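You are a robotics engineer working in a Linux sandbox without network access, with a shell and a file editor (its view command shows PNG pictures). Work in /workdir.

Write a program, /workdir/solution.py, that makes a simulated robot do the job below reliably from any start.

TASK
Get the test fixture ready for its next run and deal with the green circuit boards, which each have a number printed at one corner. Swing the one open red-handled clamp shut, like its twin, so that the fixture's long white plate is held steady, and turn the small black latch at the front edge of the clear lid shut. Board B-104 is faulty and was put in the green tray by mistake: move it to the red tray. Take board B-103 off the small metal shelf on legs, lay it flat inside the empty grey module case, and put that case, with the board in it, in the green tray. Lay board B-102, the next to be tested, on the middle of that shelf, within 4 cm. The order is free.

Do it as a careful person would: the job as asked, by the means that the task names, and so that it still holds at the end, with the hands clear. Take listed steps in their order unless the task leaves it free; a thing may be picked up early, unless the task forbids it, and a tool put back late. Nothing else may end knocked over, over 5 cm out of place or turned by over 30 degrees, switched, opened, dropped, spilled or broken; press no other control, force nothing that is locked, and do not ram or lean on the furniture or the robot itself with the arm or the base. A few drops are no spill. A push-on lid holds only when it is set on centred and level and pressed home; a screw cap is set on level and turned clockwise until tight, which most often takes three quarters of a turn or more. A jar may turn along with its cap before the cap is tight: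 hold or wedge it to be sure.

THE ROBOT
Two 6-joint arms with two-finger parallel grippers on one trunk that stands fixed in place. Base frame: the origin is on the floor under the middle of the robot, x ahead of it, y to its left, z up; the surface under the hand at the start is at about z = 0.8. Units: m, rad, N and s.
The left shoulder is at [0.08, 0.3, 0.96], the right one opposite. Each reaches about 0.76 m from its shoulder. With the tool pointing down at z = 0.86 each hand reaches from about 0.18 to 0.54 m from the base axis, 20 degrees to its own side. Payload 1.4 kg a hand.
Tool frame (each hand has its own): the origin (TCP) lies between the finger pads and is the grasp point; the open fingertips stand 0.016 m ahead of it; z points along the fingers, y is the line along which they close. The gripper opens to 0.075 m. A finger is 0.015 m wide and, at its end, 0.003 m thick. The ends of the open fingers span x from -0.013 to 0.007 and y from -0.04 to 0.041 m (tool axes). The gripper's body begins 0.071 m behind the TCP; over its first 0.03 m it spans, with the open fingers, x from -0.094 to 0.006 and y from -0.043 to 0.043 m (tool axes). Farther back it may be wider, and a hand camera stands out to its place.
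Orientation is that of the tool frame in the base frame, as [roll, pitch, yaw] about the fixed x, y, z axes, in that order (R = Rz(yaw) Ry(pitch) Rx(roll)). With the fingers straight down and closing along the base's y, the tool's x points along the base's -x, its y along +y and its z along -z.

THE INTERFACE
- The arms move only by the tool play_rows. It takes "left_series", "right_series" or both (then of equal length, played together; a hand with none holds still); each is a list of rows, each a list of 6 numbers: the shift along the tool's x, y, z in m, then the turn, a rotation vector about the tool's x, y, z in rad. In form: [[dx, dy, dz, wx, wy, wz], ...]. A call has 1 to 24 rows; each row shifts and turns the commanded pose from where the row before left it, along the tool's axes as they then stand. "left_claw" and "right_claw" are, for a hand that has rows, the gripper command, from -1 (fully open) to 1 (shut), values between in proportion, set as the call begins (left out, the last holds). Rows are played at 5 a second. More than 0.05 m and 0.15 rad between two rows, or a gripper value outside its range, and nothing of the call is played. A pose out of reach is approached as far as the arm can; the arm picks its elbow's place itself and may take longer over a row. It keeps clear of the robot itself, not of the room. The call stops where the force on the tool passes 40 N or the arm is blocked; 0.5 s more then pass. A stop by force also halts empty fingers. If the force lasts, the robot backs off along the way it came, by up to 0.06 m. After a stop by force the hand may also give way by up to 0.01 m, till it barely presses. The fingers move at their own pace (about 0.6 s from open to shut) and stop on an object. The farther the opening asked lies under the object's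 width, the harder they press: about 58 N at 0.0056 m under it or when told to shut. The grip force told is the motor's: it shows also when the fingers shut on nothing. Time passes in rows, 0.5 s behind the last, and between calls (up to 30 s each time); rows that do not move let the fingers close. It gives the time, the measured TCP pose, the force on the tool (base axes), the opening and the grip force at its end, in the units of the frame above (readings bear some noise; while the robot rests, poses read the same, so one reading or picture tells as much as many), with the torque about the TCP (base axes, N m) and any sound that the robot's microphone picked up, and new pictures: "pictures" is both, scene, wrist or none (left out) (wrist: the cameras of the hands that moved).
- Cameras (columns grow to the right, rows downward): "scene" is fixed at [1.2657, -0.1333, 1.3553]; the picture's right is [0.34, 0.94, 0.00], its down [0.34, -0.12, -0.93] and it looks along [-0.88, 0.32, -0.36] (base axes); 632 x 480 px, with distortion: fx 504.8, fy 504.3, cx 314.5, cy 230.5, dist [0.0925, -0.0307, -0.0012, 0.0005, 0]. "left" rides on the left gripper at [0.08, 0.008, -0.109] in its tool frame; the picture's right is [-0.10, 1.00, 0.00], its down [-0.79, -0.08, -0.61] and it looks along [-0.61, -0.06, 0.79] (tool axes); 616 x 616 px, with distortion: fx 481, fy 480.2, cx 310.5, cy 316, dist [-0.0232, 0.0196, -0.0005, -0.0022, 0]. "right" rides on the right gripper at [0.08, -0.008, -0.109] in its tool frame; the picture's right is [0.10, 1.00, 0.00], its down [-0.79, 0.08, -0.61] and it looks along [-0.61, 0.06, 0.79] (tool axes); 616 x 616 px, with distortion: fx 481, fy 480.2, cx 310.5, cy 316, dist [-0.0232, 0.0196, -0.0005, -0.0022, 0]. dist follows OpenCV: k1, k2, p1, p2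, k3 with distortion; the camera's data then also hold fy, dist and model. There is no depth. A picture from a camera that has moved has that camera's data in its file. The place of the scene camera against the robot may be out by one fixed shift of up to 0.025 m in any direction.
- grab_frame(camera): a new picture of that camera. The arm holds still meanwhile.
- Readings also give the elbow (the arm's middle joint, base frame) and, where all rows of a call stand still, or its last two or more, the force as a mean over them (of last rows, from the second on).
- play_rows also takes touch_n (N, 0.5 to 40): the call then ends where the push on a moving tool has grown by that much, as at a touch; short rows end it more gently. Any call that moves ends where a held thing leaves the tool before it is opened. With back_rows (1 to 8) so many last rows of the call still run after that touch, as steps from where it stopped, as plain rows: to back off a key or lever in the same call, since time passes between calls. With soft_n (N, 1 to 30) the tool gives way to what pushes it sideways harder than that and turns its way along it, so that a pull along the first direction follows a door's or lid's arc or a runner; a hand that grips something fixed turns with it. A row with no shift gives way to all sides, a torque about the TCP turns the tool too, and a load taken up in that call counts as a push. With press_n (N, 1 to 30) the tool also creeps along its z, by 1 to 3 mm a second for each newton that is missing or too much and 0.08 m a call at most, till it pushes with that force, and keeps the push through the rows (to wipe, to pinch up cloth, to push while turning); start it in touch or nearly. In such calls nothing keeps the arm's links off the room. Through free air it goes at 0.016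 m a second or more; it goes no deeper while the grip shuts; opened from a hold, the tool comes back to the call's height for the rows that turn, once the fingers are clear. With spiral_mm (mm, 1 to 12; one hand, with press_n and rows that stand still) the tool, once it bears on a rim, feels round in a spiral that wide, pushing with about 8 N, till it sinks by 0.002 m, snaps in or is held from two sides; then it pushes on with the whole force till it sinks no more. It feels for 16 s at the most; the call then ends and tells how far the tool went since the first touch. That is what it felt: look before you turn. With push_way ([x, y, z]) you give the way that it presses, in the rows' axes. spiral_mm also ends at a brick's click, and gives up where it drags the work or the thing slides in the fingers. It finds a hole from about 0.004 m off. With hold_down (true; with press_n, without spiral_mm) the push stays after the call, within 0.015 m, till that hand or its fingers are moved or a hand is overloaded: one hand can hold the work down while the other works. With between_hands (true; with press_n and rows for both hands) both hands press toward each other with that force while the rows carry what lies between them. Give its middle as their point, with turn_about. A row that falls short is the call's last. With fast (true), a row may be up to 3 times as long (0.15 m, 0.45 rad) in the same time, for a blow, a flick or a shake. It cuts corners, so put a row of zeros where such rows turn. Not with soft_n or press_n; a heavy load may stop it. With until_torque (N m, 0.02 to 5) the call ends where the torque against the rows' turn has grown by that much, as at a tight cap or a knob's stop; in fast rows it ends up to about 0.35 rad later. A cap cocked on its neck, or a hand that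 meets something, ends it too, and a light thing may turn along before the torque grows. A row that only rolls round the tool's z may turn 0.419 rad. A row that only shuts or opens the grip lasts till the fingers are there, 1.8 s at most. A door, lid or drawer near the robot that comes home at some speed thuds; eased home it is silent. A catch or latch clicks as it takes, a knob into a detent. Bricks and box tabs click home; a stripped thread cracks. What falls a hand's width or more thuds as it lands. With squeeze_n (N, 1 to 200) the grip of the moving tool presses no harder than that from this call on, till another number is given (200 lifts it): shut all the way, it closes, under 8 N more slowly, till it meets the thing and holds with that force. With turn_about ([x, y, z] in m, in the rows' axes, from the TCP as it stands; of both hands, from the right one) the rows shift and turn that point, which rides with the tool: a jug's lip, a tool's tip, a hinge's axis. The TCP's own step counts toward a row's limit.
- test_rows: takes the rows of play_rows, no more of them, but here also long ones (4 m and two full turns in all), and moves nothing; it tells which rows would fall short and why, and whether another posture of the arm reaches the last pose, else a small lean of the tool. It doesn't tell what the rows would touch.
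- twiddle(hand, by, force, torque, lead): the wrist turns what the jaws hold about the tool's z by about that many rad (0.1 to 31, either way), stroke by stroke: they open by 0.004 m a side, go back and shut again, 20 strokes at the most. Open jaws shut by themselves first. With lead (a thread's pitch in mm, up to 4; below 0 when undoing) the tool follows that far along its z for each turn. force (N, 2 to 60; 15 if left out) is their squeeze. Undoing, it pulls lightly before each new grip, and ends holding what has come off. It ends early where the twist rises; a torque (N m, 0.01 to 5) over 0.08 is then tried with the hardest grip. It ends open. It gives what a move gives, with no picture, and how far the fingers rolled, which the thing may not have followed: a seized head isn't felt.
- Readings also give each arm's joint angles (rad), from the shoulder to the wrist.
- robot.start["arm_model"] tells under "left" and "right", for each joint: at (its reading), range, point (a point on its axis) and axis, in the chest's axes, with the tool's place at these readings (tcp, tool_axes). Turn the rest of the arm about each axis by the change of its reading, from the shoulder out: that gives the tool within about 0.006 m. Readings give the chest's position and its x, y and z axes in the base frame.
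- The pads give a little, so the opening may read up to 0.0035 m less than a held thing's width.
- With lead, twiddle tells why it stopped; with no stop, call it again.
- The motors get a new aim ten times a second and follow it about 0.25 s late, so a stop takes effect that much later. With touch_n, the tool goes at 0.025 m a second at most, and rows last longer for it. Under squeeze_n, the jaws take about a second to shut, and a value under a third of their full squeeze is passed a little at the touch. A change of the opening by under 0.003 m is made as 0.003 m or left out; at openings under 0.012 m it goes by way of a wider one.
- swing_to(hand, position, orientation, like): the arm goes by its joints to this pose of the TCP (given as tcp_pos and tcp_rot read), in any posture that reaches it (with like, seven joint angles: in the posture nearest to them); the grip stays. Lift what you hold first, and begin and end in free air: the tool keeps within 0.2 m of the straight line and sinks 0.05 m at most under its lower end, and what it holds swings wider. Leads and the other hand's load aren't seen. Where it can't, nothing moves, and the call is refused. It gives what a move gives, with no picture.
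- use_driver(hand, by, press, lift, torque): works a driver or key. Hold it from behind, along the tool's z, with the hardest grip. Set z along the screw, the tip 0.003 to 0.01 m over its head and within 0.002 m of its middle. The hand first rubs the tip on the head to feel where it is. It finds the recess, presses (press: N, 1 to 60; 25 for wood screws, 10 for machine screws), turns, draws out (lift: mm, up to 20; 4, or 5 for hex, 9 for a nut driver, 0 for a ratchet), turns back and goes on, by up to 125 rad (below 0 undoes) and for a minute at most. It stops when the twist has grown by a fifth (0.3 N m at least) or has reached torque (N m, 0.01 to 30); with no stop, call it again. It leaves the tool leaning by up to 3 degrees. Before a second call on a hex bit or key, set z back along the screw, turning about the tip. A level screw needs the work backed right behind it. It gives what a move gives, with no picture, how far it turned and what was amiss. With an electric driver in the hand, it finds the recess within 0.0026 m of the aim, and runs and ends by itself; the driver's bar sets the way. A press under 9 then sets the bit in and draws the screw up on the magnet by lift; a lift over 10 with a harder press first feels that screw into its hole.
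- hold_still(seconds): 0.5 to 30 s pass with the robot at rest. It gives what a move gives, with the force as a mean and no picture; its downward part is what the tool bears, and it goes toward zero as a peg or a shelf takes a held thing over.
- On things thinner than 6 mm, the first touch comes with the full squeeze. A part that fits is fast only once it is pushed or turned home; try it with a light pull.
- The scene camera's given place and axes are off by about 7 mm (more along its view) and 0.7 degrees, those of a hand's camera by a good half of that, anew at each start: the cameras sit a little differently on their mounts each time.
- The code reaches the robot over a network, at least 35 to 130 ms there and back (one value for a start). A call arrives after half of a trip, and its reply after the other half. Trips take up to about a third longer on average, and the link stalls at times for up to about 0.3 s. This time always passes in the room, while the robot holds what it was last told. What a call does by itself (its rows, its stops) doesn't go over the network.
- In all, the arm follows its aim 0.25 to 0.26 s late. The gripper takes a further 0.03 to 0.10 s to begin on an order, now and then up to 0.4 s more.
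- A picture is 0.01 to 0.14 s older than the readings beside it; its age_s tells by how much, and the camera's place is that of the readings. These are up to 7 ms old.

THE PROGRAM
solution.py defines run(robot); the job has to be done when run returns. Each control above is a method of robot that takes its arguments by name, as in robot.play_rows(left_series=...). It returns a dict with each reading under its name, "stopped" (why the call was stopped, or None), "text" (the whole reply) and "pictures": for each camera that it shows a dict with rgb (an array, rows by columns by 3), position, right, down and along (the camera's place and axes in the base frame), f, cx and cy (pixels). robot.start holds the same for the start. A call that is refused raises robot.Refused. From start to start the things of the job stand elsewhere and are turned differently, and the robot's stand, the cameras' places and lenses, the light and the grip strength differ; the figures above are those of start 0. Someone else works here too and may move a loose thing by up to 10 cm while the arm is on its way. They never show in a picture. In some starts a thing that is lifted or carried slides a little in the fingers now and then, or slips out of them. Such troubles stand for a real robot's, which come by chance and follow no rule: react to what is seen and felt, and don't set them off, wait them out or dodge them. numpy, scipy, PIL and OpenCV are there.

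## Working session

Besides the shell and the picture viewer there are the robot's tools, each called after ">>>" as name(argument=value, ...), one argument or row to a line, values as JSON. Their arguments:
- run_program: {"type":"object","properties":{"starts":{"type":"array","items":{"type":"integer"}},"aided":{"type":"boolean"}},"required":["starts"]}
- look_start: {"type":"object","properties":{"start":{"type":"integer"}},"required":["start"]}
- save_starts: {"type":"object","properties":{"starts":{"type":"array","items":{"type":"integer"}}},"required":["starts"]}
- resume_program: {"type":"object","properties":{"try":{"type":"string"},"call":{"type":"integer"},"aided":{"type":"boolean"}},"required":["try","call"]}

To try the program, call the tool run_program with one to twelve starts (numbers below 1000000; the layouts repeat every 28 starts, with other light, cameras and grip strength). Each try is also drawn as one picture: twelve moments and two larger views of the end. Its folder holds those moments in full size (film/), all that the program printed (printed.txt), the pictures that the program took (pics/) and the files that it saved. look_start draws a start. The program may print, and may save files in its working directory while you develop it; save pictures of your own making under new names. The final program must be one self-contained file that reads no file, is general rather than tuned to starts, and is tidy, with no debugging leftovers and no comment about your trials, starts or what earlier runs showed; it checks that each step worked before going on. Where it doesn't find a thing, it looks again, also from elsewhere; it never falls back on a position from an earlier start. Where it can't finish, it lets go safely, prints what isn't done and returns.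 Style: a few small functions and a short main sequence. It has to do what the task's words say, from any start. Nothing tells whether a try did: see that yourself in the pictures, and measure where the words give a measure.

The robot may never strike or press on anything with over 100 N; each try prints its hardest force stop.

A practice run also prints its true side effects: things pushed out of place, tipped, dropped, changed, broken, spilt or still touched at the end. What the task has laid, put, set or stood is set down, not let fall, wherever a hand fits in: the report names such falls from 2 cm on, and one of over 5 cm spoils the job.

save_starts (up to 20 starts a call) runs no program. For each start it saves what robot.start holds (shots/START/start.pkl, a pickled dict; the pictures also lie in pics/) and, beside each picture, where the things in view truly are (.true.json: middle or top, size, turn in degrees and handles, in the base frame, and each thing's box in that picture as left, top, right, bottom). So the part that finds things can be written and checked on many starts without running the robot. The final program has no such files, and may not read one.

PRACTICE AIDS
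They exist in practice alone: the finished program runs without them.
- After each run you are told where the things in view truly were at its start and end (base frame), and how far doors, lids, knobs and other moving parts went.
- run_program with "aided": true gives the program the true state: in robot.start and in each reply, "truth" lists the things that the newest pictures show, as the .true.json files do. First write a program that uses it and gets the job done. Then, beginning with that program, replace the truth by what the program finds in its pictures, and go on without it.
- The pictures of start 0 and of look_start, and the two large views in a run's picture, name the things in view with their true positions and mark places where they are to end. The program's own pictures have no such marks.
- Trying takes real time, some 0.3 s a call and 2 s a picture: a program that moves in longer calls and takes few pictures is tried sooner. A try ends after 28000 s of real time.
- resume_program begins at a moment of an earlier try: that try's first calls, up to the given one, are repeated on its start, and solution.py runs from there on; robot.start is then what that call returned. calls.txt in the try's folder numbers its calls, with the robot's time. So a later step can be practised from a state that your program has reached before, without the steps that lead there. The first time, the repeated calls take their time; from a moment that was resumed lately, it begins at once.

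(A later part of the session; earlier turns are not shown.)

```bash
cd /workdir; cat src/p0.py src/p1.py src/p2.py
```

```text
from collections import Counter, namedtuple
from contextlib import suppress
from functools import cache
from itertools import accumulate, product

import cv2
import numpy as np
from scipy.optimize import least_squares
from scipy.sparse.csgraph import dijkstra
from scipy.spatial.transform import Rotation

inv = np.linalg.inv
norm = np.linalg.norm
DEG = np.pi / 180


class Trouble(Exception):
    """A step didn't work out; it may be tried again."""


def pose(xyz=(0, 0, 0), rot=None):
    """Homogeneous transform(s) from position(s) and rotation vector(s)."""
    xyz, rot = np.broadcast_arrays(np.asarray(xyz, float), np.zeros(3) if rot is None else rot)
    T = np.zeros(xyz.shape[:-1] + (4, 4))
    T[..., :3, :3] = Rotation.from_rotvec(rot.reshape(-1, 3).copy()).as_matrix().reshape(xyz.shape + (3,))
    T[..., :3, 3], T[..., 3, 3] = xyz, 1
    return T


def turn(axis, angle):
    """Turn(s) about the x, y or z axis (0, 1, 2)."""
    i, j = (axis + 1) % 3, (axis + 2) % 3
    T = np.tile(np.eye(4), np.shape(angle) + (1, 1))
    T[..., i, i] = T[..., j, j] = np.cos(angle)
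    T[..., j, i], T[..., i, j] = np.sin(angle), -np.sin(angle)
    return T


def shift(x=0., y=0., z=0.):
    T = np.eye(4)
    T[:3, 3] = x, y, z
    return T


def six(T):
    """Position and rotation vector of a transform."""
    rot = Rotation.from_matrix(T[..., :3, :3].reshape(-1, 3, 3)).as_rotvec()
    return np.concatenate([T[..., :3, 3], rot.reshape(T.shape[:-2] + (3,))], -1)


def apply(T, points):
    return np.asarray(points, float) @ np.swapaxes(T[..., :3, :3], -1, -2) + (T[..., None, :3, 3] if T.ndim > 2 else T[:3, 3])


def aim(azimuth, tilt, roll=0.):
    """Tool orientation: leaning from straight down by tilt toward azimuth, rolled about the fingers."""
    return turn(2, azimuth) @ turn(1, np.pi - np.asarray(tilt)) @ turn(2, roll)


def at(xyz, T):
    T = np.array(T)
    T[..., :3, 3] = xyz
    return T
from p0 import *

TABLE, SHELF_TOP = 0.8, 0.961


def pieces(ring, length):
    """Both ends (m) of the pieces of a level rectangle (x0, x1, y0, y1, z in mm)."""
    x0, x1, y0, y1, z = ring[:5]
    corners = np.array([(x0, y0, z), (x1, y0, z), (x1, y1, z), (x0, y1, z), (x0, y0, z)], float)
    cuts = np.vstack([np.linspace(a, b, int(norm(b - a) / length) + 1, endpoint=False) for a, b in zip(corners, corners[1:])])
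    return np.stack([cuts, np.roll(cuts, -1, 0)], 1) / 1000


class Shape:
    """A thing's boxes (x0, x1, y0, y1, z0, z1) and level rectangles of edges (x0, x1, y0, y1, z), in mm.

    The first rectangle is its outline; a sixth number, 1 or -1, keeps only the near or the far edges.
    Further rectangles are named by the colour that lies along them. Posts are both ends of upright edges.
    A fit needs the least share of the edges in view.
    """

    def __init__(self, boxes, rings, piece=12.3, symmetry=1, rough=False, least=0.2, posts=(), **colours):
        self.boxes, self.rough, self.least = np.array(boxes, float).reshape(-1, 3, 2) / 1000, rough, least
        self.half, self.height = np.array(rings[0][1:4:2]) / 1000, rings[0][4] / 1000
        edges = [(pieces(ring, piece), sum(ring[5:])) for ring in rings] + [(np.reshape(posts, (-1, 2, 3)) / 1000, 0)]
        self.ends = np.vstack([ends for ends, _ in edges])
        self.facing = np.vstack([np.cross(ends[:, 1] - ends[:, 0], (0, 0, side)) for ends, side in edges])
        self.flips, self.twins = turn(2, np.array([0, np.pi] if symmetry == 1 else [0])), turn(2, 2 * np.pi * np.arange(symmetry) / symmetry)
        self.colours = {name: pieces(ring, piece / 2)[:, 0] for name, ring in colours.items()}

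    def nearest_twin(self, T, other):
        """Of the poses that look just like T, the one that is turned most like the other."""
        return max(T @ self.twins, key=lambda twin: twin[:3, 0] @ other[:3, 0])

    def hides(self, T, points):
        """Whether the shape at T lies between the camera and each point (all in the camera's frame)."""
        eye = inv(T)[:3, 3]
        ray = (apply(inv(T), points) - eye)[:, None, :, None] + 1e-12
        t = np.sort((self.boxes + (2e-4, -2e-4) - eye[:, None]) / ray, -1)
        enter, leave = t[..., 0].max(-1), t[..., 1].min(-1)
        return ((enter < leave) & (enter < 1) & (leave > 0)).any(1)


def centred(x, y, *rest):
    return (-x, x, -y, y, *rest)


def walls(x, y, inner_x, inner_y, z):
    return [(-x, x, -y, -inner_y, 0, z), (-x, x, inner_y, y, 0, z), (-x, -inner_x, -y, y, 0, z), (inner_x, x, -y, y, 0, z)]


CAN, CONNECTOR, LABEL = (-12.9, 32.9, -25.9, 13.9), (-12.3, 22.2, 21.8, 32.3), (-44.8, -10, -34.2, -24.3)
BOARD = Shape([centred(47, 36, 0, 2), (*CAN, 2, 17.1), (*CONNECTOR, 2, 10.4), (-40, -21, 12, 20, 2, 11)],
              [centred(47, 36, 2, -1), centred(47, 36, 0, 1), (*CAN, 17.1), (*CAN, 2), (*CONNECTOR, 10.4), (*CONNECTOR, 2), (*LABEL, 2.2)],
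              posts=[((x, y, z), (x, y, z + 7.5)) for x, y, z in product(CAN[:2], CAN[2:], (2, 9.5))], green=centred(43, 33, 2), pale=(-4, 24, -17, 5, 17))
SOCKET = (52.5, 69, -13, 13)
CASE_BOXES = walls(52.2, 41.1, 49, 38, 14.5) + [centred(52.2, 41.1, 0, 1.8), (*SOCKET, 0, 13.5)]
CASE_RINGS = [centred(52.2, 41.1, 14.5), centred(52.2, 41.1, 0, 1), centred(49, 38, 14.5), (*SOCKET, 13.5), (*SOCKET, 0, 1)]
CASE = Shape(CASE_BOXES, CASE_RINGS + [centred(49, 38, 1.8)], pale=centred(30, 20, 2), dark=(56, 67, -11, 11, 13.5))
FULL_CASE = Shape(CASE_BOXES + [centred(33, 26, 0, 19)], CASE_RINGS, least=0.16, dark=(56, 67, -11, 11, 13.5))
SHELF = Shape([centred(64, 63.6, -7.5, -5)], [centred(64, 63.6, 0), centred(64, 63.6, -7.5, 1)], 14, 4, pale=centred(57, 57, 0))
TRAY_BOXES = walls(84.7, 74.5, 80.8, 70.9, 21.5)
TRAY_RINGS = [centred(85, 75, 21.5, -1), centred(85, 75, 0, 1)]
GREEN_TRAY, RED_TRAY = (Shape(TRAY_BOXES, TRAY_RINGS, 12.3, 2, True, 0.11, **{colour: centred(76, 66, 15)}) for colour in ("green", "red"))


def sample(image, uv):
    flat = uv.astype(np.float32).reshape(len(uv), -1, 2)
    values = cv2.remap(image, flat[..., 0], flat[..., 1], cv2.INTER_LINEAR, borderMode=cv2.BORDER_REPLICATE)
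    return values.reshape(uv.shape[:-1] + image.shape[2:])


class Picture:
    """An undistorted picture of a hand's camera, with the state of the arm that took it."""

    def __init__(self, data, arm):
        self.K = np.array([[data["f"], 0, data["cx"]], [0, data["fy"], data["cy"]], [0, 0, 1]])
        self.rgb = cv2.undistort(data["rgb"], self.K, np.array(data["dist"])).astype(np.float32)
        self.tone = np.sqrt(cv2.GaussianBlur(self.rgb, (0, 0), 0.7) / 255 + 0.02)
        self.arm, self.q, self.gap, self.boards = arm, arm.q, arm.gap, None
        self.mask_hand()

    def camera(self):
        return self.arm.camera(self.q)

    def project(self, points):
        return points[..., :2] / np.maximum(points[..., 2:], 0.01) * np.diag(self.K)[:2] + self.K[:2, 2]

    def mask_hand(self):
        """Mark what the hand leaves free, and balance the colours on the bright part of that."""
        self.free = np.pad(np.ones(np.subtract(self.rgb.shape[:2], 10), np.float32), 5)
        for side in (-1, 1):
            tip, knee, root = ([(x, side * (self.gap / 2 + y), z) for x in (back, .007) for y in (0, thick)]
                               for back, thick, z in [(-.008, .004, .017), (-.025, .009, -.012), (-.094, .027, -.06)])
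            body = [(x, side * y, z) for x in (-.094, .007) for y in (-.01, .07) for z in (-.06, -.085)]
            for part in (tip + knee, knee + root, body):
                hull = cv2.convexHull(self.project(apply(inv(self.arm.lens()), part)).astype(np.int32))
                cv2.fillConvexPoly(self.free, hull, 0)
                cv2.polylines(self.free, [hull], True, 0, 6)
        pixels = self.rgb[self.free > 0][::20]
        self.white = np.median(pixels[pixels.min(1) >= np.percentile(pixels.min(1), 70)], 0)

    def shows(self, shape, T):
        """Whether a fair share of the shape at T (camera frame) has the colours that it should have."""
        for colour, points in shape.colours.items():
            uv = self.project(apply(T, points))
            seen = (sample(self.free, uv) > 0.5) & ~shape.hides(T, apply(T, points))
            if coloured(sample(self.rgb, uv)[seen] / self.white, colour).sum() < 0.3 * seen.sum() - 0.5:
                return False
        return True


def coloured(rgb, colour):
    r, g, b = np.moveaxis(rgb + 0.02, -1, 0)
    red, green, dark = r > 1.5 * g, g > 1.13 * np.sqrt(r * b), r + g + b < 1.25
    return {"red": red, "green": green, "dark": dark, "pale": ~(red | green | dark)}[colour]


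def edges_in_view(pic, shape, T, others):
    """Which edge pieces of the shape at T the picture shows."""
    a, b = (apply(T, shape.ends[:, i]) for i in (0, 1))
    seen = (((inv(T)[:3, 3] - shape.ends.mean(1)) * shape.facing).sum(1) >= 0) & (norm(pic.project(b) - pic.project(a), axis=1) > 3)
    for points in (0.9 * a + 0.1 * b, 0.1 * a + 0.9 * b):
        seen &= (sample(pic.free, pic.project(points)) > 0.9) & ~shape.hides(T, points)
        for other, where in others:
            seen &= ~other.hides(where, points)
    return seen


def edge_contrasts(pic, shape, T, others, reach):
    """For each edge piece in view: the contrast across it, and how it moves (px) with the shape's pose."""
    ends = shape.ends[edges_in_view(pic, shape, T, others)]
    if len(ends) < shape.least * len(shape.ends):
        return None, None
    a, b, mid = pic.project(apply(T, ends[:, 0])), pic.project(apply(T, ends[:, 1])), ends.mean(1)
    normal = (b - a)[:, ::-1] * (1, -1) / norm(b - a, axis=1)[:, None]
    along = a[:, None] + (b - a)[:, None] * np.linspace(0.1, 0.9, 9)[:, None]
    scale = max(1, 0.28 / T[2, 3])
    tone = sample(pic.tone, along[:, :, None] + normal[:, None, None] * np.arange(-reach - 0.5, reach + 1, 0.5)[:, None] * scale)
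    step = np.sort(tone[:, :, 2:] - tone[:, :, :-2], 1)[:, 2:-2].mean(1)
    moved = pic.project(apply(T @ pose(np.eye(6)[:, :3] * 1e-5, np.eye(6)[:, 3:] * 1e-5), mid))
    pic.dbg = (a, b)  #DEV
    return norm(step, axis=2), ((moved - pic.project(apply(T, mid))) * normal).sum(2).T / 1e-5 / scale


def edge_peaks(contrast, faint):
    """Strength (0 to 1) and offset (px) of each local maximum of the contrast."""
    left, mid, right = contrast[:, :-2], contrast[:, 1:-1], contrast[:, 2:]
    strength = np.where((mid > left) & (mid >= right), mid ** 2 / (mid ** 2 + faint ** 2 + (0.25 * mid.max(1, keepdims=True)) ** 2), 0)
    offset = np.arange(mid.shape[1]) - (mid.shape[1] - 1) / 2 + 0.5 * (left - right) / np.minimum(left - 2 * mid + right, -1e-9)
    return strength, np.where(strength > 0, offset / 2, 99)


def likely_step(strength, J, off, spread, width):
    """The change of pose that lays the most edge pieces on peaks, by ever narrower random tries."""
    rng, mean, cov = np.random.default_rng(0), np.zeros(6), np.diag(spread * width) ** 2
    near = np.lib.stride_tricks.sliding_window_view(np.pad(strength, ((0, 0), (12, 12))), 25, 1)
    for blur in np.array((3, 2.5, 2, 1.5, 1.2, 1, 0.8)) * max(width, 0.6):
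        table = (near * np.exp(-0.5 * (np.arange(-12, 13) / 2 / blur) ** 2)).max(-1)
        tries = rng.multivariate_normal(mean, cov, 1500)
        column = np.clip(np.rint(2 * tries @ J.T).astype(int) + table.shape[1] // 2, 0, table.shape[1] - 1)
        score = table[np.arange(len(J)), column].sum(1) - 0.3 * (((tries + off) / spread) ** 2).sum(1)
        best = tries[np.argsort(-score)[:40]]
        mean, cov = best[:10].mean(0), np.cov(best.T) * 1.3
    return mean


Fit = namedtuple("Fit", "score pose information share")
NO_FIT = Fit(0, None, None, 0)


def fit_edges(pic, shape, guess, spread, others=(), colours=True):
    """The shape's pose in the camera's frame near the guess; the score is the share of its edges that were found."""
    T, spread = guess, np.array(spread)
    for width, blur in ((1, 0), (0.3, 0), (0, 1.5), (0, 1), (0, 0.7), (0, 0.7)):
        contrast, J = edge_contrasts(pic, shape, T, others, 30 if width else 12)
        if J is None:
            return NO_FIT
        (strength, offsets), off = edge_peaks(contrast, 0.06 if shape.rough else 0.012), six(inv(guess) @ T)
        if width:
            step = likely_step(strength, J, off, spread, width)
        else:
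            weight = strength * np.exp(-0.5 * (offsets / blur) ** 2)
            offset, weight = offsets[np.arange(len(J)), weight.argmax(1)], weight.max(1)
            information = 4 * J.T @ (J * weight[:, None])
            step = np.linalg.solve(information + np.diag(spread ** -2), 4 * J.T @ (weight * offset) - off / spread ** 2)
        T = T @ pose(step[:3], step[3:])
    pic.dbgw = weight  #DEV
    chance = np.mean([(strength * np.exp(-0.5 * ((offsets - aside) / blur) ** 2)).max(1) for aside in (-10, -8, -6, -4, 4, 6, 8, 10)])
    score = (weight.mean() - chance) / (1 - chance) * (not colours or pic.shows(shape, T))
    return Fit(score, T, information + np.diag([0.05 ** -2] * 3 + [0.5 ** -2] * 3), len(J) / len(shape.ends))


def outline_places(pic, shape, z):
    """Likely places for the shape on a surface at height z, from its outline in views from above."""
    camera, cell, found = pic.camera(), shape.half[0] / 19, []
    ray = camera[:3, :3] @ (0, -0.15, 1)
    centre = camera[:3, 3] + ray * np.clip((z - camera[2, 3]) / min(ray[2], -0.1), 0, 0.6)
    x, y = np.mgrid[-0.28:0.28:cell, -0.28:0.28:cell]
    grid = np.stack([x, y, 0 * x + shape.height], -1)
    nx, ny = np.rint(shape.half / cell).astype(int)
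    for yaw in np.arange(0, 180, 6) * DEG:
        frame = shift(*centre[:2], z) @ turn(2, yaw)
        uv = pic.project(apply(inv(camera) @ frame, grid))
        view, free = sample(pic.tone, uv), cv2.erode(sample(pic.free, uv), None)
        gx, gy = (cv2.transform(cv2.Sobel(view, -1, *d) ** 2, np.ones((1, 3))) for d in ((0, 1), (1, 0)))
        sides = []
        for across, along, axis, n, size in ((gx, gy, 0, nx, (2 * ny, 1)), (gy, gx, 1, ny, (1, 2 * nx))):
            line = cv2.blur(np.where(free > 0.9, across / (across + 6 * along + 0.01), 0.25), size)
            line = cv2.dilate(line, np.ones((3, 1) if axis == 0 else (1, 3)))
            sides += [np.roll(line, n, axis), np.roll(line, -n, axis)]
        score = np.prod(sides, 0) * free
        for i, j in np.argwhere((score == cv2.dilate(score, np.ones((21, 21)))) & (score > 0.02)):
            found.append((score[i, j], frame @ shift(*grid[i, j, :2])))
    places = []
    for _, T in sorted(found, key=lambda f: -f[0]):
        if len(places) < 4 and not any(alike(T, P, 0.015, 0.15) for P in places) and any(pic.shows(shape, inv(camera) @ T @ flip) for flip in shape.flips):
            places.append(T)
    return places


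def alike(A, B, distance, angle):
    return norm(A[:3, 3] - B[:3, 3]) < distance and norm(six(inv(A) @ B)[3:]) < angle


def search(pic, shape, z, spreads, others=()):
    """The fits of the shape on a surface at about height z, the best first."""
    fits = [fit_edges(pic, shape, inv(pic.camera()) @ place @ flip, spread, others)
            for place, flip, spread in product(outline_places(pic, shape, z), shape.flips, spreads)]
    return sorted((fit for fit in fits if fit.score > 0.35), key=lambda f: -f.score)
from p1 import *

ERRORS = np.array([.01, .02, .02, .04, .04, .04, .01, .005, .005, .005, .02, .002, .002, .002, .003, .007, .007, .007])
BACKLASH = np.array([.002, 0, 0, 0, .0014, 0])
FRICTION, FRICTION_PER_M = np.array([.0035, .002, .006, .003, .005, .005]), np.array([0, .02, 0, 0, 0, 0])
LEAST_BEND = 0.26


class Arm:
    """One arm: its kinematics, corrected by the errors found so far, and its moves.

    Joints: azimuth, three pitches, wrist yaw, roll. Errors: joint offsets, base shift and turn, hand shift, camera turn.
    While a nearly straight elbow moves, the hand strays from its readings; so it is kept a little bent, and slowed down.
    """

    def __init__(self, robot, side):
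        self.robot, self.side, self.errors, self.lag = robot, side, np.zeros(len(ERRORS)), np.zeros(6)
        self.held, self.clicks = None, 0
        model, chest, real = robot.start["arm_model"][side], robot.start["chest position"], [0, 1, 3, 4, 5, 6]
        p, axis = np.array(model["point"])[real] + chest, np.array(model["axis"])[real]
        s = np.sign(axis[0, 2])
        self.sign, self.zero = np.array([s, 1, 1, 1, s, s]), np.array([0, 0, 0, 0, np.pi / 2, 0])
        self.limits = np.sort((np.array(model["range"])[real] - self.zero[:, None]) * self.sign[:, None])
        wrist, q = p[5] + axis[5] * ((p[4] - p[5]) @ axis[5]), self.angles(model["at"])
        self.base = np.r_[p[0, :2], p[1, 2]]
        self.length = [norm(b - a) for a, b in zip([self.base, *p[1:4]], [*p[1:4], wrist])]
        self.bend = q[1] + q[2] - np.arccos((p[3, 2] - p[2, 2]) / self.length[2])
        self.hand = shift(*np.array(model["tool_axes"]) @ (np.add(model["tcp"], chest) - wrist))
        self.q = self.angles(robot.start[side + "_joint angles"])
        self.read(robot.start)
        data = robot.start["pictures"][side]
        axes = Rotation.from_matrix(np.c_[data["right"], data["down"], data["along"]])
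        self.mount = inv(self.tool()) @ pose(data["position"], axes.as_rotvec())

    def angles(self, reading):
        return (np.array(reading)[[0, 1, 3, 4, 5, 6]] - self.zero) * self.sign

    def read(self, reply):
        motors = self.angles(reply[self.side + "_joint angles"])
        self.q, self.gap = np.clip(self.q, motors - BACKLASH, motors + BACKLASH), reply[self.side + "_finger_gap"]

    def frames(self, q, errors=None):
        """Frames of elbow, wrist pitch, wrist centre and tool at these joint readings."""
        errors, (l0, l1, l2, l3) = self.errors if errors is None else errors, self.length
        q = np.moveaxis(q + errors[..., :6], -1, 0)
        shoulder = pose(self.base + errors[..., 6:9], errors[..., 9:12]) @ turn(2, q[0]) @ shift(x=l0) @ turn(1, q[1])
        elbow = shoulder @ shift(z=l1) @ turn(1, q[2] - self.bend)
        pitch = elbow @ shift(z=l2) @ turn(1, q[3] + self.bend)
        wrist = pitch @ shift(z=l3) @ turn(0, q[4])
        return elbow, pitch, wrist, wrist @ turn(2, q[5]) @ self.hand @ pose(errors[..., 12:15])

    def tool(self):
        return self.frames(self.q)[-1]

    def lens(self, errors=None):
        """The camera in the tool's frame."""
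        return pose(rot=(self.errors if errors is None else errors)[..., 15:]) @ self.mount

    def camera(self, q, errors=None):
        return self.frames(q, errors)[-1] @ self.lens(errors)

    def solve(self, T):
        """Joint readings for tool pose(s), and the reach in m that is left (below zero: can't be reached)."""
        l0, l1, l2, l3 = self.length
        T = inv(pose(self.base + self.errors[6:9], self.errors[9:12])) @ T @ inv(self.hand @ pose(self.errors[12:15]))
        w = T[..., :3, 3]
        azimuth = np.arctan2(w[..., 1], w[..., 0])
        R = turn(2, -azimuth) @ T
        pitch = np.arctan2(R[..., 0, 2], R[..., 2, 2]) % (2 * np.pi)
        r, z = np.hypot(w[..., 0], w[..., 1]) - l0 - l3 * np.sin(pitch), w[..., 2] - l3 * np.cos(pitch)
        d = np.hypot(r, z)
        elbow = np.arccos(np.clip((d * d - l1 * l1 - l2 * l2) / (2 * l1 * l2), -1, np.cos(LEAST_BEND)))
        upper = np.arctan2(r, z) - np.arctan2(l2 * np.sin(elbow), l1 + l2 * np.cos(elbow))
        q = np.stack([azimuth, upper, elbow + self.bend, pitch - upper - elbow - self.bend,
                      -np.arcsin(np.clip(R[..., 1, 2], -1, 1)), np.arctan2(R[..., 1, 0], R[..., 1, 1])], -1) - self.errors[:6]
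        play = np.minimum(q - self.limits[:, 0], self.limits[:, 1] - q).min(-1)
        return q, np.minimum(l1 + l2 - d, 0.1 * play)

    def between(self, A, B, step=0.03):
        """Poses from A to B, on an arc about the shoulder and turning evenly."""
        ends = np.array([A, B])[:, :3, 3] - self.base
        ends = np.c_[np.arctan2(ends[:, 1], ends[:, 0]), np.hypot(ends[:, 0], ends[:, 1]), ends[:, 2]]
        start = turn(2, -ends[0, 0]) @ A
        rot, way = six(inv(start) @ turn(2, -ends[1, 0]) @ B)[3:], ends[1] - ends[0]
        rows = int(max(norm(way * (ends[:, 1].max(), 1, 1)), 0.25 * (norm(rot) + abs(way[0]))) / step) + 1
        t = np.arange(1, rows + 1)[:, None] / rows
        azimuth, r, z = (ends[0] + t * way).T
        return at(self.base + np.c_[r * np.cos(azimuth), r * np.sin(azimuth), z], turn(2, azimuth) @ start @ pose(rot=t * rot))

    def play(self, rows, **options):
        try:
            reply = self.robot.play_rows(**{self.side + "_series": np.asarray(rows).tolist()}, **options)
        except self.robot.Refused as refusal:
            raise Trouble(refusal)
        self.read(reply)
        self.clicks += "click" in reply["text"]
        return reply

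    def paced(self, poses):
        """The joint readings along the poses, with more rows the straighter the elbow is."""
        q = np.vstack([self.q, self.solve(poses)[0]])
        rows = 1 + 7 * abs(np.diff(1 / np.maximum(q[:, 2] - self.bend, LEAST_BEND)))
        return np.concatenate([np.linspace(a, b, int(n) + 1)[1:] for a, b, n in zip(q, q[1:], rows)])

    def follow(self, poses, **options):
        """Move through the poses, each joint aimed ahead by as much as its friction holds it back."""
        def ahead(lag, dq):
            return np.where(abs(dq) > 0.004 / len(path), np.sign(dq) * np.maximum(band, lag * np.sign(dq)), lag)

        joints, friction = self.paced(poses), FRICTION + FRICTION_PER_M * norm(poses[-1, :2, 3] - self.base[:2])
        for part in np.array_split(joints, (len(joints) + 21) // 22):
            path = np.vstack([self.q, part])
            band, most = BACKLASH + friction * (1 if len(part) > 1 else 0.65), friction + 0.007
            aims = path + list(accumulate(np.diff(path, axis=0), ahead, initial=self.lag.clip(-most, most)))
            aims[0] = self.q + self.lag
            rows = six(inv(self.frames(aims[:-1], 0 * ERRORS)[-1]) @ self.frames(aims[1:], 0 * ERRORS)[-1])
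            parts = np.maximum(norm(rows[:, :3], axis=1) / 0.049, norm(rows[:, 3:], axis=1) / 0.149)
            reply = self.play(np.vstack([rows / np.maximum(parts, 1)[:, None], np.zeros((2, 6))]), **options)
            stopped = reply["stopped"] or "out of reach" in reply["text"] and "the arm fell short"
            trace(self, path, aims, stopped)  #DEV
            self.lag = (aims[-1] - self.q).clip(-most, most) * (not stopped)
            if stopped:
                raise Trouble(stopped)

    def go(self, T, step=0.03, **options):
        self.follow(self.between(self.tool(), T, step), **options)

    def settle(self, T, tolerance, tries=4):
        """Go slowly to T and correct for what friction leaves; returns how far off the tool stays."""
        for _ in range(tries):
            self.go(T, 0.006)
            note("settle", (self.tool() - T)[:3, 3] * 1000, six(inv(T) @ self.tool())[3:] / DEG)  #DEV
            if alike(self.tool(), T, tolerance, 0.015):
                break
        return norm((self.tool() - T)[:3, 3])

    def open_to(self, gap):
        """Open or shut the fingers; a gap of zero grips."""
        if abs(gap - self.gap) > 0.002:
            self.play(np.zeros((5, 6)), **{self.side + "_claw": float(np.clip(1 - gap / 0.0375, -1, 1))})

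    def picture(self):
        return Picture(self.robot.grab_frame(camera=self.side)["pictures"][self.side], self)

    def find_fingertips(self, pics):
        """Shift the camera's mount so that the open fingertips lie where the pictures show them."""
        brightest, seen = np.max([pic.rgb.mean(2) for pic in pics], 0), []
        tips = apply(inv(self.mount), [(0.006, side * (self.gap / 2 + 0.0015), 0.016) for side in (-1, 1)])
        for u, v in pics[0].project(tips).astype(int):
            window = brightest[v - 45:v + 70, u - 45:u + 45]
            dark = window < (np.percentile(window[-20:], 10) + np.median(window[:20])) / 2
            labels = cv2.connectedComponents(dark.astype(np.uint8))[1]
            rows, columns = np.nonzero(labels == np.bincount(labels[-1], dark[-1]).argmax())
            top = rows < rows.min() + 6
            seen.append((u - 45 + columns[top].mean(), v - 48.2 + rows[top].mean()))
        fit = least_squares(lambda t: (pics[0].project(tips - t) - seen).ravel(), np.zeros(3))
        if np.abs(fit.fun).max() < 3 and norm(fit.x) < 0.025:
            self.mount = self.mount @ shift(*fit.x)
        for pic in pics:
            pic.mask_hand()
```

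```bash
cd /workdir; cat src/p3.py src/p4.py src/p5.py
```

```text
from p2 import *

WIDE, NEAR = [.005, .005, .008, .04, .04, .04], [.004, .004, .002, .008, .008, .04]
Sighting = namedtuple("Sighting", "arm q thing pose whitening")


class Thing:
    """A thing where it lies now, with how surely (m) its height is known."""

    def __init__(self, shape, where, slack=0.0005):
        self.shape, self.pose, self.height, self.slack = shape, where, where[2, 3], slack


def levelled(T, z=None):
    return shift(*T[:2, 3], T[2, 3] if z is None else z) @ turn(2, np.arctan2(T[1, 0] - T[0, 1], T[0, 0] + T[1, 1]))


def sighting(pic, thing, fit):
    noise = inv(fit.information) + np.diag([0.0005 + 0.002 * fit.pose[2, 3]] * 3 + [0.004] * 3) ** 2 * (25 if thing.shape.rough else 1)
    return Sighting(pic.arm, pic.q, thing, fit.pose, np.linalg.cholesky(inv(noise)).T)


def calibrate(sightings, doubts=(4, 3)):
    """Fit the arms' errors and the things' poses to all sightings; the odd ones out count for less."""
    n, arms, things = len(ERRORS), *(list(dict.fromkeys(getattr(s, key) for s in sightings)) for key in ("arm", "thing"))
    cuts = np.cumsum([0] + [n] * len(arms) + [6] * len(things))
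    slot = {item: np.arange(a, b) for item, a, b in zip(arms + things, cuts, cuts[1:])}
    nudge = np.eye(n + 7)[:, 1:] * 1e-6
    nudged = pose(nudge[:, n:n + 3], nudge[:, n + 3:])
    for doubt in doubts if sightings else ():
        weights = np.concatenate([ERRORS ** -2] * len(arms) + [np.array([1, 1, t.slack, 10 * t.slack, 10 * t.slack, 10]) ** -2 for t in things])
        H = np.diag(weights)
        g = weights * np.concatenate([arm.errors for arm in arms] + [six(inv(levelled(t.pose, t.height)) @ t.pose) for t in things])
        for s in sightings:
            r = six(inv(s.arm.camera(s.q, s.arm.errors + nudge[:, :n]) @ s.pose) @ s.thing.pose @ nudged) @ s.whitening.T
            J, weight, index = (r[1:] - r[0]) / 1e-6, 1 / (1 + r[0] @ r[0] / doubt ** 2), np.r_[slot[s.arm], slot[s.thing]]
            H[np.ix_(index, index)] += weight * J @ J.T
            g[index] += weight * J @ r[0]
        step = -np.linalg.solve(H, g)
        for arm in arms:
            arm.errors = arm.errors + step[slot[arm]]
        for thing in things:
            thing.pose = thing.pose @ pose(*step[slot[thing]].reshape(2, 3))


def blockers(pic, things, but=None):
    """What may hide an edge, in the camera's frame."""
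    held = [(pic.arm.held.shape, inv(pic.arm.lens()) @ pic.arm.held.pose)] if pic.arm.held else []
    return held + [(thing.shape, inv(pic.camera()) @ thing.pose) for thing in things if thing is not but]


def fit_near(pic, thing, things):
    """The thing's fit where it is thought to be; a fit that strays from there counts as a miss."""
    guess = inv(pic.camera()) @ thing.pose
    if not 0.05 < guess[2, 3] < 0.62:
        return NO_FIT
    fit = fit_edges(pic, thing.shape, guess, NEAR, blockers(pic, things, thing), colours=False)
    return fit if fit.pose is None or alike(guess, fit.pose, 0.008 + 0.015 * guess[2, 3], 0.1) else fit._replace(score=0)


def fit_held(pic):
    """The held thing's fit; between the finger pads it can only slide and swivel, and mostly it stays put."""
    def trust(fit):
        T = lens @ fit.pose
        slid, swivelled = norm(six(inv(held.pose) @ T).reshape(2, 3), axis=1)
        return fit.score - 50 * norm((held.pinched(T) - T)[:3, 3]) - 4 * slid - 0.8 * swivelled

    held, lens = pic.arm.held, pic.arm.lens()
    across = np.abs(held.pose[1, :3])
    spread = np.r_[0.004 - 0.0036 * across, 0.005 + 0.06 * across]
    slides = [(0, 0, 0, 0.3), (0, 0, 0, 1), *product((-0.005, 0.003), (0.003, 0.011), (-0.12, 0.12), [1]), (0, 0.006, 0, 1), (0, 0.013, 0, 1)]
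    fits = [fit_edges(pic, held.shape, inv(lens) @ pose((x, 0, z), (0, swivel, 0)) @ held.pinched(held.pose), width * spread, colours=False)
            for x, z, swivel, width in slides]
    return max((fit for fit in fits if fit.score > 0.35), key=trust, default=NO_FIT)


def unclaimed(where, thing, things):
    """Whether no other thing of this one's kind is known to lie there."""
    return not any(alike(other.pose, where, 0.045, 4) for other in things if other.shape is thing.shape and other is not thing)


def fits_around(pic, thing, things):
    """Fits of the thing's shape within a hand's length of its last place, or fallen from there to the table."""
    found = []
    for z in (thing.height, TABLE) if thing.height > TABLE + 0.02 and thing.shape is not SHELF else (thing.height,):
        for fit in search(pic, thing.shape, z, (NEAR, WIDE), blockers(pic, things, thing)):
            where = pic.camera() @ fit.pose
            if fit.share > 0.3 and norm((where - thing.pose)[:2, 3]) < 0.17 and -0.007 < where[2, 3] - z < 0.014 and unclaimed(where, thing, things):
                found.append(fit._replace(pose=thing.shape.nearest_twin(fit.pose, inv(pic.camera()) @ thing.pose)))
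    return found


def best_fit(pic, thing, things):
    """The thing's fit where it was or, if one is clearly better, where it has been moved to."""
    def doubt(fit):
        return 0.1 * (not alike(pic.camera() @ fit.pose, thing.pose, 0.025, 0.3))

    def merit(fit):
        return fit.score * fit.share ** 0.3 - doubt(fit) - 12 * min(abs((pic.camera() @ fit.pose)[2, 3] - thing.height), 0.004)

    fits = [fit_near(pic, thing, things), *fits_around(pic, thing, things)]
    return max((fit for fit in fits if fit.score and fit.score - doubt(fit) > 0.33), key=merit, default=NO_FIT)


def locate(pics, shape, z, things=()):
    """Where the shape lies flat at height z: the places that the pictures vote for, the surest first."""
    votes = []
    for pic in (pic for pic in pics if pic.camera()[2, 3] > z + 0.1):
        for fit in search(pic, shape, z, [NEAR], blockers(pic, things)):
            T = pic.camera() @ fit.pose
            if abs(T[2, 3] - z) < 0.012 and T[2, 2] > 0.997:
                votes.append(((fit.score - 0.3) * fit.share, pic, levelled(T, z)))

    def support(T):
        agree = [(vote, pic) for vote, pic, other in votes if alike(shape.nearest_twin(other, T), T, 0.025, 0.15)]
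        return sum({pic: vote for vote, pic in sorted(agree, key=lambda a: a[0])}.values())

    places = []
    for vote, _, T in sorted(votes, key=lambda v: -support(v[2]) - v[0]):
        places += [] if any(alike(T, other, 0.05, 4) for other in places) else [T]
    locate.dbg = [support(T) for T in places]  #DEV
    return places


def calibrate_on_boards(pics):
    """A first calibration, from the boards that the pictures show at about the table's height."""
    boards, sightings = [], []
    for pic in pics:
        pic.boards = search(pic, BOARD, TABLE, [WIDE]) if pic.boards is None else pic.boards
        for fit in pic.boards:
            place = levelled(pic.camera() @ fit.pose, TABLE + 0.002)
            if fit.score > 0.55 and fit.share > 0.42:
                boards += [] if any(alike(b.pose, place, 0.07, 0.3) for b in boards) else [Thing(BOARD, place, 0.002)]
                sightings.append(sighting(pic, min(boards, key=lambda b: norm(b.pose - place)), fit))
    calibrate(sightings, (100, 30, 10, 5, 3, 3))
    return sightings
from p3 import *

ROOM = [(-500, 2000, -2000, 2000, 0, 800), (-200, 165, -700, 700, 800, 878), (-30, 107, -67, 67, 800, 1700),
        (0, 139, 230, 370, 800, 1020), (0, 139, -370, -230, 800, 1020)]
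UNEXPLORED = [(480, 2000, -2000, 2000, 800, 1000), (0, 2000, -2000, 2000, 800, 830)]
STATION = [(-64, 64, -64, 64, -30, 0), *[(x - 8, x + 8, y - 8, y + 8, -161, 0) for x in (-48, 48) for y in (-48, 48)],
           (85, 400, -640, 218, -161, -81), (100, 300, -414, 108, -161, -31), (82, 120, -259, -149, -81, -11),
           (170, 400, -344, 41, -81, 39), (-88, 33, 129, 211, -161, -137), (-100, 30, 241, 341, -161, -126),
           (-105, -75, 265, 295, -161, -76), (-120, 75, 361, 680, -161, -96), (-105, -55, 395, 445, -161, -71),
           (35, 70, 361, 680, -161, 0), (200, 290, 311, 420, -161, 9), (-50, 150, 680, 850, -161, 200),
           (-345, -205, 535, 850, -161, -135), (-95, 15, -555, -445, -161, -147), (-70, 110, -800, -620, -161, -135)]
LEVER_BOXES = {"clamp": (178, 202, 105, 215, -81, 35), "latch": (62, 94, -304, -256, -81, -15)}
MARGIN = 0.012


def finger_points(gap):
    """Points (x, y, z in mm, and a radius of zero) on the fingers."""
    return [(x, side * (500 * gap + y), z, 0) for side in (-1, 1) for z in (16, 12, 8, 4, 0, -5, -12, -20, -30, -45)
            for x in np.linspace(6, np.interp(z, (-60, -30, 16), (-94, -40, -6)), 3) for y in (0, np.interp(z, (-60, 16), (25, 3)))]


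def hand_spheres(arm, gap):
    """Spheres (x, y, z, radius in mm) that cover the fingers, the gripper and its camera."""
    plate = [(x, y * max(500 * gap + 14, 27), -72, 19) for x in np.linspace(-84, -4, 4) for y in np.linspace(-1, 1, 5)]
    return finger_points(gap) + plate + [(-44, 0, z, 37) for z in (-105, -135, -165)] + [(*1000 * arm.mount[:3, 3], 24), (50, 0, -109, 18), (15, 0, -109, 25)]


def arm_spheres(arm, q, gap):
    """Centres and radii of spheres that cover the arm from the elbow on, at joint readings q."""
    elbow, pitch, wrist, tool = arm.frames(q)
    parts = [(elbow, [(0, 0, z, 48) for z in np.linspace(0, 1000 * arm.length[2], 7)]), (pitch, [(0, 0, 0, 55)]),
             (wrist, [(x, 0, 0, 42) for x in (0, -40, -72)]), (tool, hand_spheres(arm, gap))]
    centres = np.concatenate([apply(frame, np.array(spheres)[:, :3] / 1000) for frame, spheres in parts], -2)
    return centres, np.concatenate([np.array(spheres)[:, 3] / 1000 for _, spheres in parts])


class Obstacles:
    """Groups of boxes, each group in a frame of its own."""

    def __init__(self, groups):
        self.groups = [(inv(frame), np.array(boxes, np.float32).reshape(-1, 3, 2)) for frame, boxes in groups]

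    def distance(self, points):
        """From each point to the nearest box; below zero inside one."""
        nearest = np.full(points.shape[:-1], 1, np.float32)
        for frame, boxes in self.groups:
            local = (frame[:3, :3] @ points.reshape(-1, 3).T + frame[:3, 3:]).astype(np.float32)
            for box in boxes:
                out = np.maximum(box[:, :1] - local, local - box[:, 1:])
                distance = np.sqrt((np.maximum(out, 0) ** 2).sum(0)) + np.minimum(out.max(0), 0)
                nearest = np.minimum(nearest, distance.reshape(nearest.shape))
        return nearest

    def room(self, arm, poses, gap, load=None, sag=0.):
        """How far the arm and its load stay from everything at each tool pose, if all but the fingers sag; -1 out of reach."""
        q, reach = arm.solve(poses)
        room, reached = np.full(reach.shape, -1.), reach > -0.003
        if reached.any():
            centres, radii = arm_spheres(arm, q[reached], gap)
            room[reached] = (self.distance(centres - np.outer(radii > 0, (0, 0, sag))) - radii - 0.6 * sag * (radii > 0)).min(-1)
            if load:
                room[reached] = np.minimum(room[reached], self.distance(apply(poses[reached] @ load.pose, load.shape.ends[:, 0])).min(-1))
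        return room


def bearing(arm, point):
    return np.arctan2(point[..., 1] - arm.base[1], point[..., 0] - arm.base[0])


def waypoints(arm, T):
    """Poses drawn back and raised from T; a load stays as level as it is."""
    radial = bearing(arm, T[:3, 3])
    turns = [T, turn(2, radial - np.arctan2(-T[0, 1], T[1, 1])) @ T] + ([] if arm.held else [aim(radial, 0.3), aim(radial, 0.8)])
    return [at(T[:3, 3] + (-back * np.cos(radial), -back * np.sin(radial), up), R)
            for R in turns for back in (-0.06, 0, 0.05, 0.11, 0.2) for up in (0, 0.03, 0.07, 0.13, 0.2)]


def route(arm, goal, obstacles):
    """The legs of a free way to the goal, or None; a load is carried low."""
    def room(poses):
        return obstacles.room(arm, poses, arm.gap, arm.held)

    def free(poses):
        allowed = room(ends) - 0.002 + 0.2 * norm(poses[:, None, :3, 3] - ends[:, :3, 3], axis=2)
        return (room(poses) > np.clip(allowed.min(1), -0.5, MARGIN)).all()

    ends = np.array([arm.tool(), goal])
    nodes = np.array(waypoints(arm, ends[0]) + waypoints(arm, goal))
    nodes = np.concatenate([ends, nodes[room(nodes) > MARGIN]])
    features = np.c_[nodes[:, :3, 3], 0.05 * arm.solve(nodes)[0]]
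    height = (nodes[:, 2, 3] - TABLE) * (10 if arm.held else 0)
    cost, checked = norm(features[:, None] - features, axis=2) * (1 + height[:, None] + height) + 0.05, set()
    for _ in range(600 if room(ends)[1] > -0.01 else 0):
        length, after = dijkstra(cost, indices=1, return_predecessors=True)
        if np.isinf(length[0]):
            break
        stops = [0]
        while stops[-1] != 1:
            stops.append(after[stops[-1]])
        for leg in set(zip(stops, stops[1:])) - checked:
            checked.add(leg)
            if not free(arm.between(*nodes[list(leg)], 0.015)):
                cost[leg] = cost[leg[::-1]] = np.inf
        if np.isfinite(cost[stops[:-1], stops[1:]]).all():
            return nodes[stops[1:]]
from p4 import *

SURVEY = [(-15, .16, 1.02, 12), (20, .16, 1.02, 12), (55, .16, 1.02, 12), (55, .2, 1.07, 21), (25, .2, 1.07, 21),
          (-5, .2, 1.07, 21), (0, .22, 1.12, 31), (35, .22, 1.12, 31), (30, .35, 1.18, 40), (0, .35, 1.18, 40)]
TRAY_FLOOR = shift(z=0.0034)


def polar(arm, inward, r, z, tilt):
    azimuth = -np.sign(arm.base[1]) * inward * DEG
    return at((arm.base[0] + r * np.cos(azimuth), arm.base[1] + r * np.sin(azimuth), z), aim(azimuth, tilt * DEG))


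def home(arm):
    return polar(arm, -35, 0.2, 1.03, 15)


def best_view(arm, point, distance, obstacles, aside=0.):
    """The cost of the best tool pose that has the point in clear sight, and that pose."""
    swing, tilt, far = (grid.ravel() for grid in np.meshgrid(np.arange(-90, 91, 15) * DEG, np.arange(0, 61, 10) * DEG, (0.85, 1, 1.2, 1.45)))
    poses = at(point, aim(bearing(arm, point) + swing, tilt)) @ pose(-apply(arm.lens(), np.outer(far * distance, (0, -0.28, 1))))
    sight = (poses @ arm.lens())[:, :3, 3] - point
    reach = arm.solve(poses)[1]
    cost = 3 * abs(far - 1) + 0.5 * (swing - aside) ** 2 + 2 * tilt ** 2 + 0.005 / reach.clip(0.005)
    clear = obstacles.distance(point + sight[:, None] * np.linspace(0.3, 1, 8)[:, None]).min(1) > 0.025
    cost[~clear | (obstacles.room(arm, poses, arm.gap) < 2 * MARGIN) | (reach < 0.005)] = np.inf
    return cost.min(), poses[cost.argmin()]


class World:
    """What is known of the things around the robot, and the arms that move among them."""

    def __init__(self, robot):
        self.arms, self.things = [Arm(robot, side) for side in ("left", "right")], {}
        self.sightings, self.seen, self.busy, self.drift = [], {}, self.arms, np.zeros(3)
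        self.pic, self.chance = None, np.random.default_rng(0)

    def station(self):
        """The frame of the fixed things: the shelf's, shifted by what a hand finds at the fixture."""
        return pose(self.drift) @ self.things["shelf"].pose

    def obstacles(self, arm, without=None):
        """All that the arm must keep clear of, while the other arm is at home."""
        other, = (other for other in self.arms if other is not arm)
        fixed = STATION + [box for name, box in LEVER_BOXES.items() if name != without]
        station = (self.station(), fixed) if "shelf" in self.things else (np.eye(4), UNEXPLORED)
        parked = pose(other.base, (0, 0, bearing(other, home(other)[:3, 3]))), [(-130, 290, -70, 70, 40, 400)]
        return Obstacles([(frame, np.divide(boxes, 1000)) for frame, boxes in ((np.eye(4), ROOM), station, parked)]
                         + [(thing.pose, thing.shape.boxes) for name, thing in self.things.items() if name != without])

    def travel(self, arm, goal):
        """Send the other arm home, then take this one to the goal."""
        for mover, target in [(other, home(other)) for other in self.busy if other is not arm] + [(arm, goal)]:
            legs = route(mover, target, self.obstacles(mover))
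            if legs is None:
                raise Trouble("no free way")
            for leg in legs:
                mover.go(leg)
        self.busy = [arm]

    def look_round(self, shifted=0.):
        """A round of pictures by both hands."""
        pics = []
        for arm in self.arms:
            arm.open_to(0.075)
            for inward, *view in SURVEY:
                self.travel(arm, polar(arm, inward + shifted, *view))
                pics.append(arm.picture())
        return pics

    def views(self, arm, things, sides):
        """Pictures from each side of whichever of the things the arm sees best."""
        for aside in sides:
            cost, view = min((best_view(arm, thing.pose[:3, 3], 0.3, self.obstacles(arm), aside) for thing in things), key=lambda v: v[0])
            if np.isfinite(cost):
                self.travel(arm, view)
                yield arm.picture()

    def calibrate_on_shelf(self, arm):
        """Make sure of an arm's calibration near the fixture."""
        shelf, self.drift = self.things["shelf"], np.zeros(3)
        for pic in self.views(arm, [shelf], (-0.6, 0.6)):
            guess = inv(pic.camera()) @ shelf.pose
            fits = [fit_near(pic, shelf, self.things.values()), *search(pic, SHELF, SHELF_TOP, [WIDE])]
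            fits = [fit._replace(pose=SHELF.nearest_twin(fit.pose, guess)) for fit in fits if fit.score > 0.45]
            self.sightings += [sighting(pic, shelf, fit) for fit in fits if alike(fit.pose, guess, 0.05, 0.15)][:1]
            note("shelf view", *fits, *[(pic.camera() @ fit.pose - shelf.pose)[:3, 3] * 1000 for fit in fits])  #DEV
            calibrate(self.sightings, (100, 30, 10, 4, 3))

    def survey(self, shifted):
        """Calibrate the arms and find the things of the job."""
        pics, things = self.look_round(shifted), {}
        for arm in self.arms:
            arm.find_fingertips([pic for pic in pics if pic.arm is arm])
        sightings = calibrate_on_boards(pics)
        for arm in self.arms[::-1] if sightings else ():
            pics += self.views(arm, {s.thing for s in sightings}, (0, -0.7, 0.7)[:max(0, 6 - sum(s.arm is arm for s in sightings))])
        self.sightings = calibrate_on_boards(pics)
        for name, shape, z in (("shelf", SHELF, SHELF_TOP), ("green tray", GREEN_TRAY, TABLE), ("red tray", RED_TRAY, TABLE), ("case", CASE, TABLE)):
            places = locate(pics, shape, z)
            if not places:
                raise Trouble(f"the {name} was not found")
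            things[name] = Thing(shape, shape.nearest_twin(places[0], np.eye(4)))
        things["B-104"], things["B-103"] = Thing(BOARD, things["green tray"].pose @ TRAY_FLOOR), Thing(BOARD, things["shelf"].pose)
        loose = [s.thing.pose for s in self.sightings if not alike(s.thing.pose, things["B-104"].pose, 0.1, 4)]
        if not loose:
            raise Trouble("B-102 was not found")
        self.things = {**things, "B-102": Thing(BOARD, levelled(min(loose, key=lambda T: norm(T[:2, 3])), TABLE))}

    def look(self, arm, wanted=None):
        """Take a picture and learn from it; returns whether it shows the wanted thing, which is also sought around its last place."""
        self.pic = pic = arm.picture()
        things = list(self.things.values())
        if arm.held and not arm.held.grip.edge_on:
            fit = fit_held(pic)
            note("held", fit, *([] if fit.pose is None else [(arm.lens() @ fit.pose - arm.held.pose)[:3, 3] * 1000]))  #DEV
            arm.held.pose = arm.lens() @ fit.pose if fit.score else arm.held.pose
        fits = {name: (best_fit if name == wanted else fit_near)(pic, thing, things) for name, thing in self.things.items()}
        fits = {name: fit for name, fit in fits.items() if fit.score > 0.4 and fit.share > 0.3 or fit.score and name == wanted}
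        self.sightings += [sighting(pic, self.things[name], fit) for name, fit in fits.items()
                           if alike(pic.camera() @ fit.pose, self.things[name].pose, 0.02, 0.1)]
        calibrate(self.sightings, (10, 4, 3))
        self.seen = {name: levelled(pic.camera() @ fit.pose, TABLE if self.things[name].shape.rough else None) for name, fit in fits.items()}
        if wanted in fits and not alike(self.seen[wanted], self.things[wanted].pose, 0.004, 0.04):
            note("MOVED", wanted, (self.seen[wanted] - self.things[wanted].pose)[:3, 3] * 1000)  #DEV
            self.things[wanted] = Thing(self.things[wanted].shape, self.seen[wanted], 0.003)
            self.sightings.append(sighting(pic, self.things[wanted], fits[wanted]))
        report(self, pic, fits, wanted)  #DEV
        return wanted in fits

    def look_about(self, name):
        """Try for a good look at a thing, at its last place and then round about it."""
        thing = self.things[name]
        for x, y, aside in (0, 0, 0), (0, 0, 0.7), (-.08, 0, 0), (.08, 0, 0), (0, -.1, -0.4), (0, .1, 0.4):
            point, distance = thing.pose[:3, 3] + (x, y, 0), 0.19 + 1.7 * thing.shape.half[0]
            views = {arm: best_view(arm, point, distance, self.obstacles(arm), aside) for arm in self.arms}
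            arm = min(views, key=lambda arm: views[arm][0] - 0.3 * (arm in self.busy))
            if np.isfinite(views[arm][0]):
                self.travel(arm, views[arm][1])
                if self.look(arm, name):
                    return True
        return False

    def find(self, name):
        """Get a good look at a thing, searching the whole table if it isn't near its last place."""
        lost = self.things[name]
        if self.look_about(name):
            return
        others = [thing for thing in self.things.values() if thing is not lost]
        places = locate(self.look_round(self.chance.uniform(-10, 10)), lost.shape, TABLE + 0.002, others)
        for place in [T for T in places if unclaimed(T, lost, others) and alike(levelled(lost.pose, TABLE), T, 0.4, 4)][:2]:
            self.things[name] = Thing(lost.shape, place, 0.003)
            if self.look_about(name):
                return
        self.things[name] = lost
        raise Trouble(f"{name} was not found")
```

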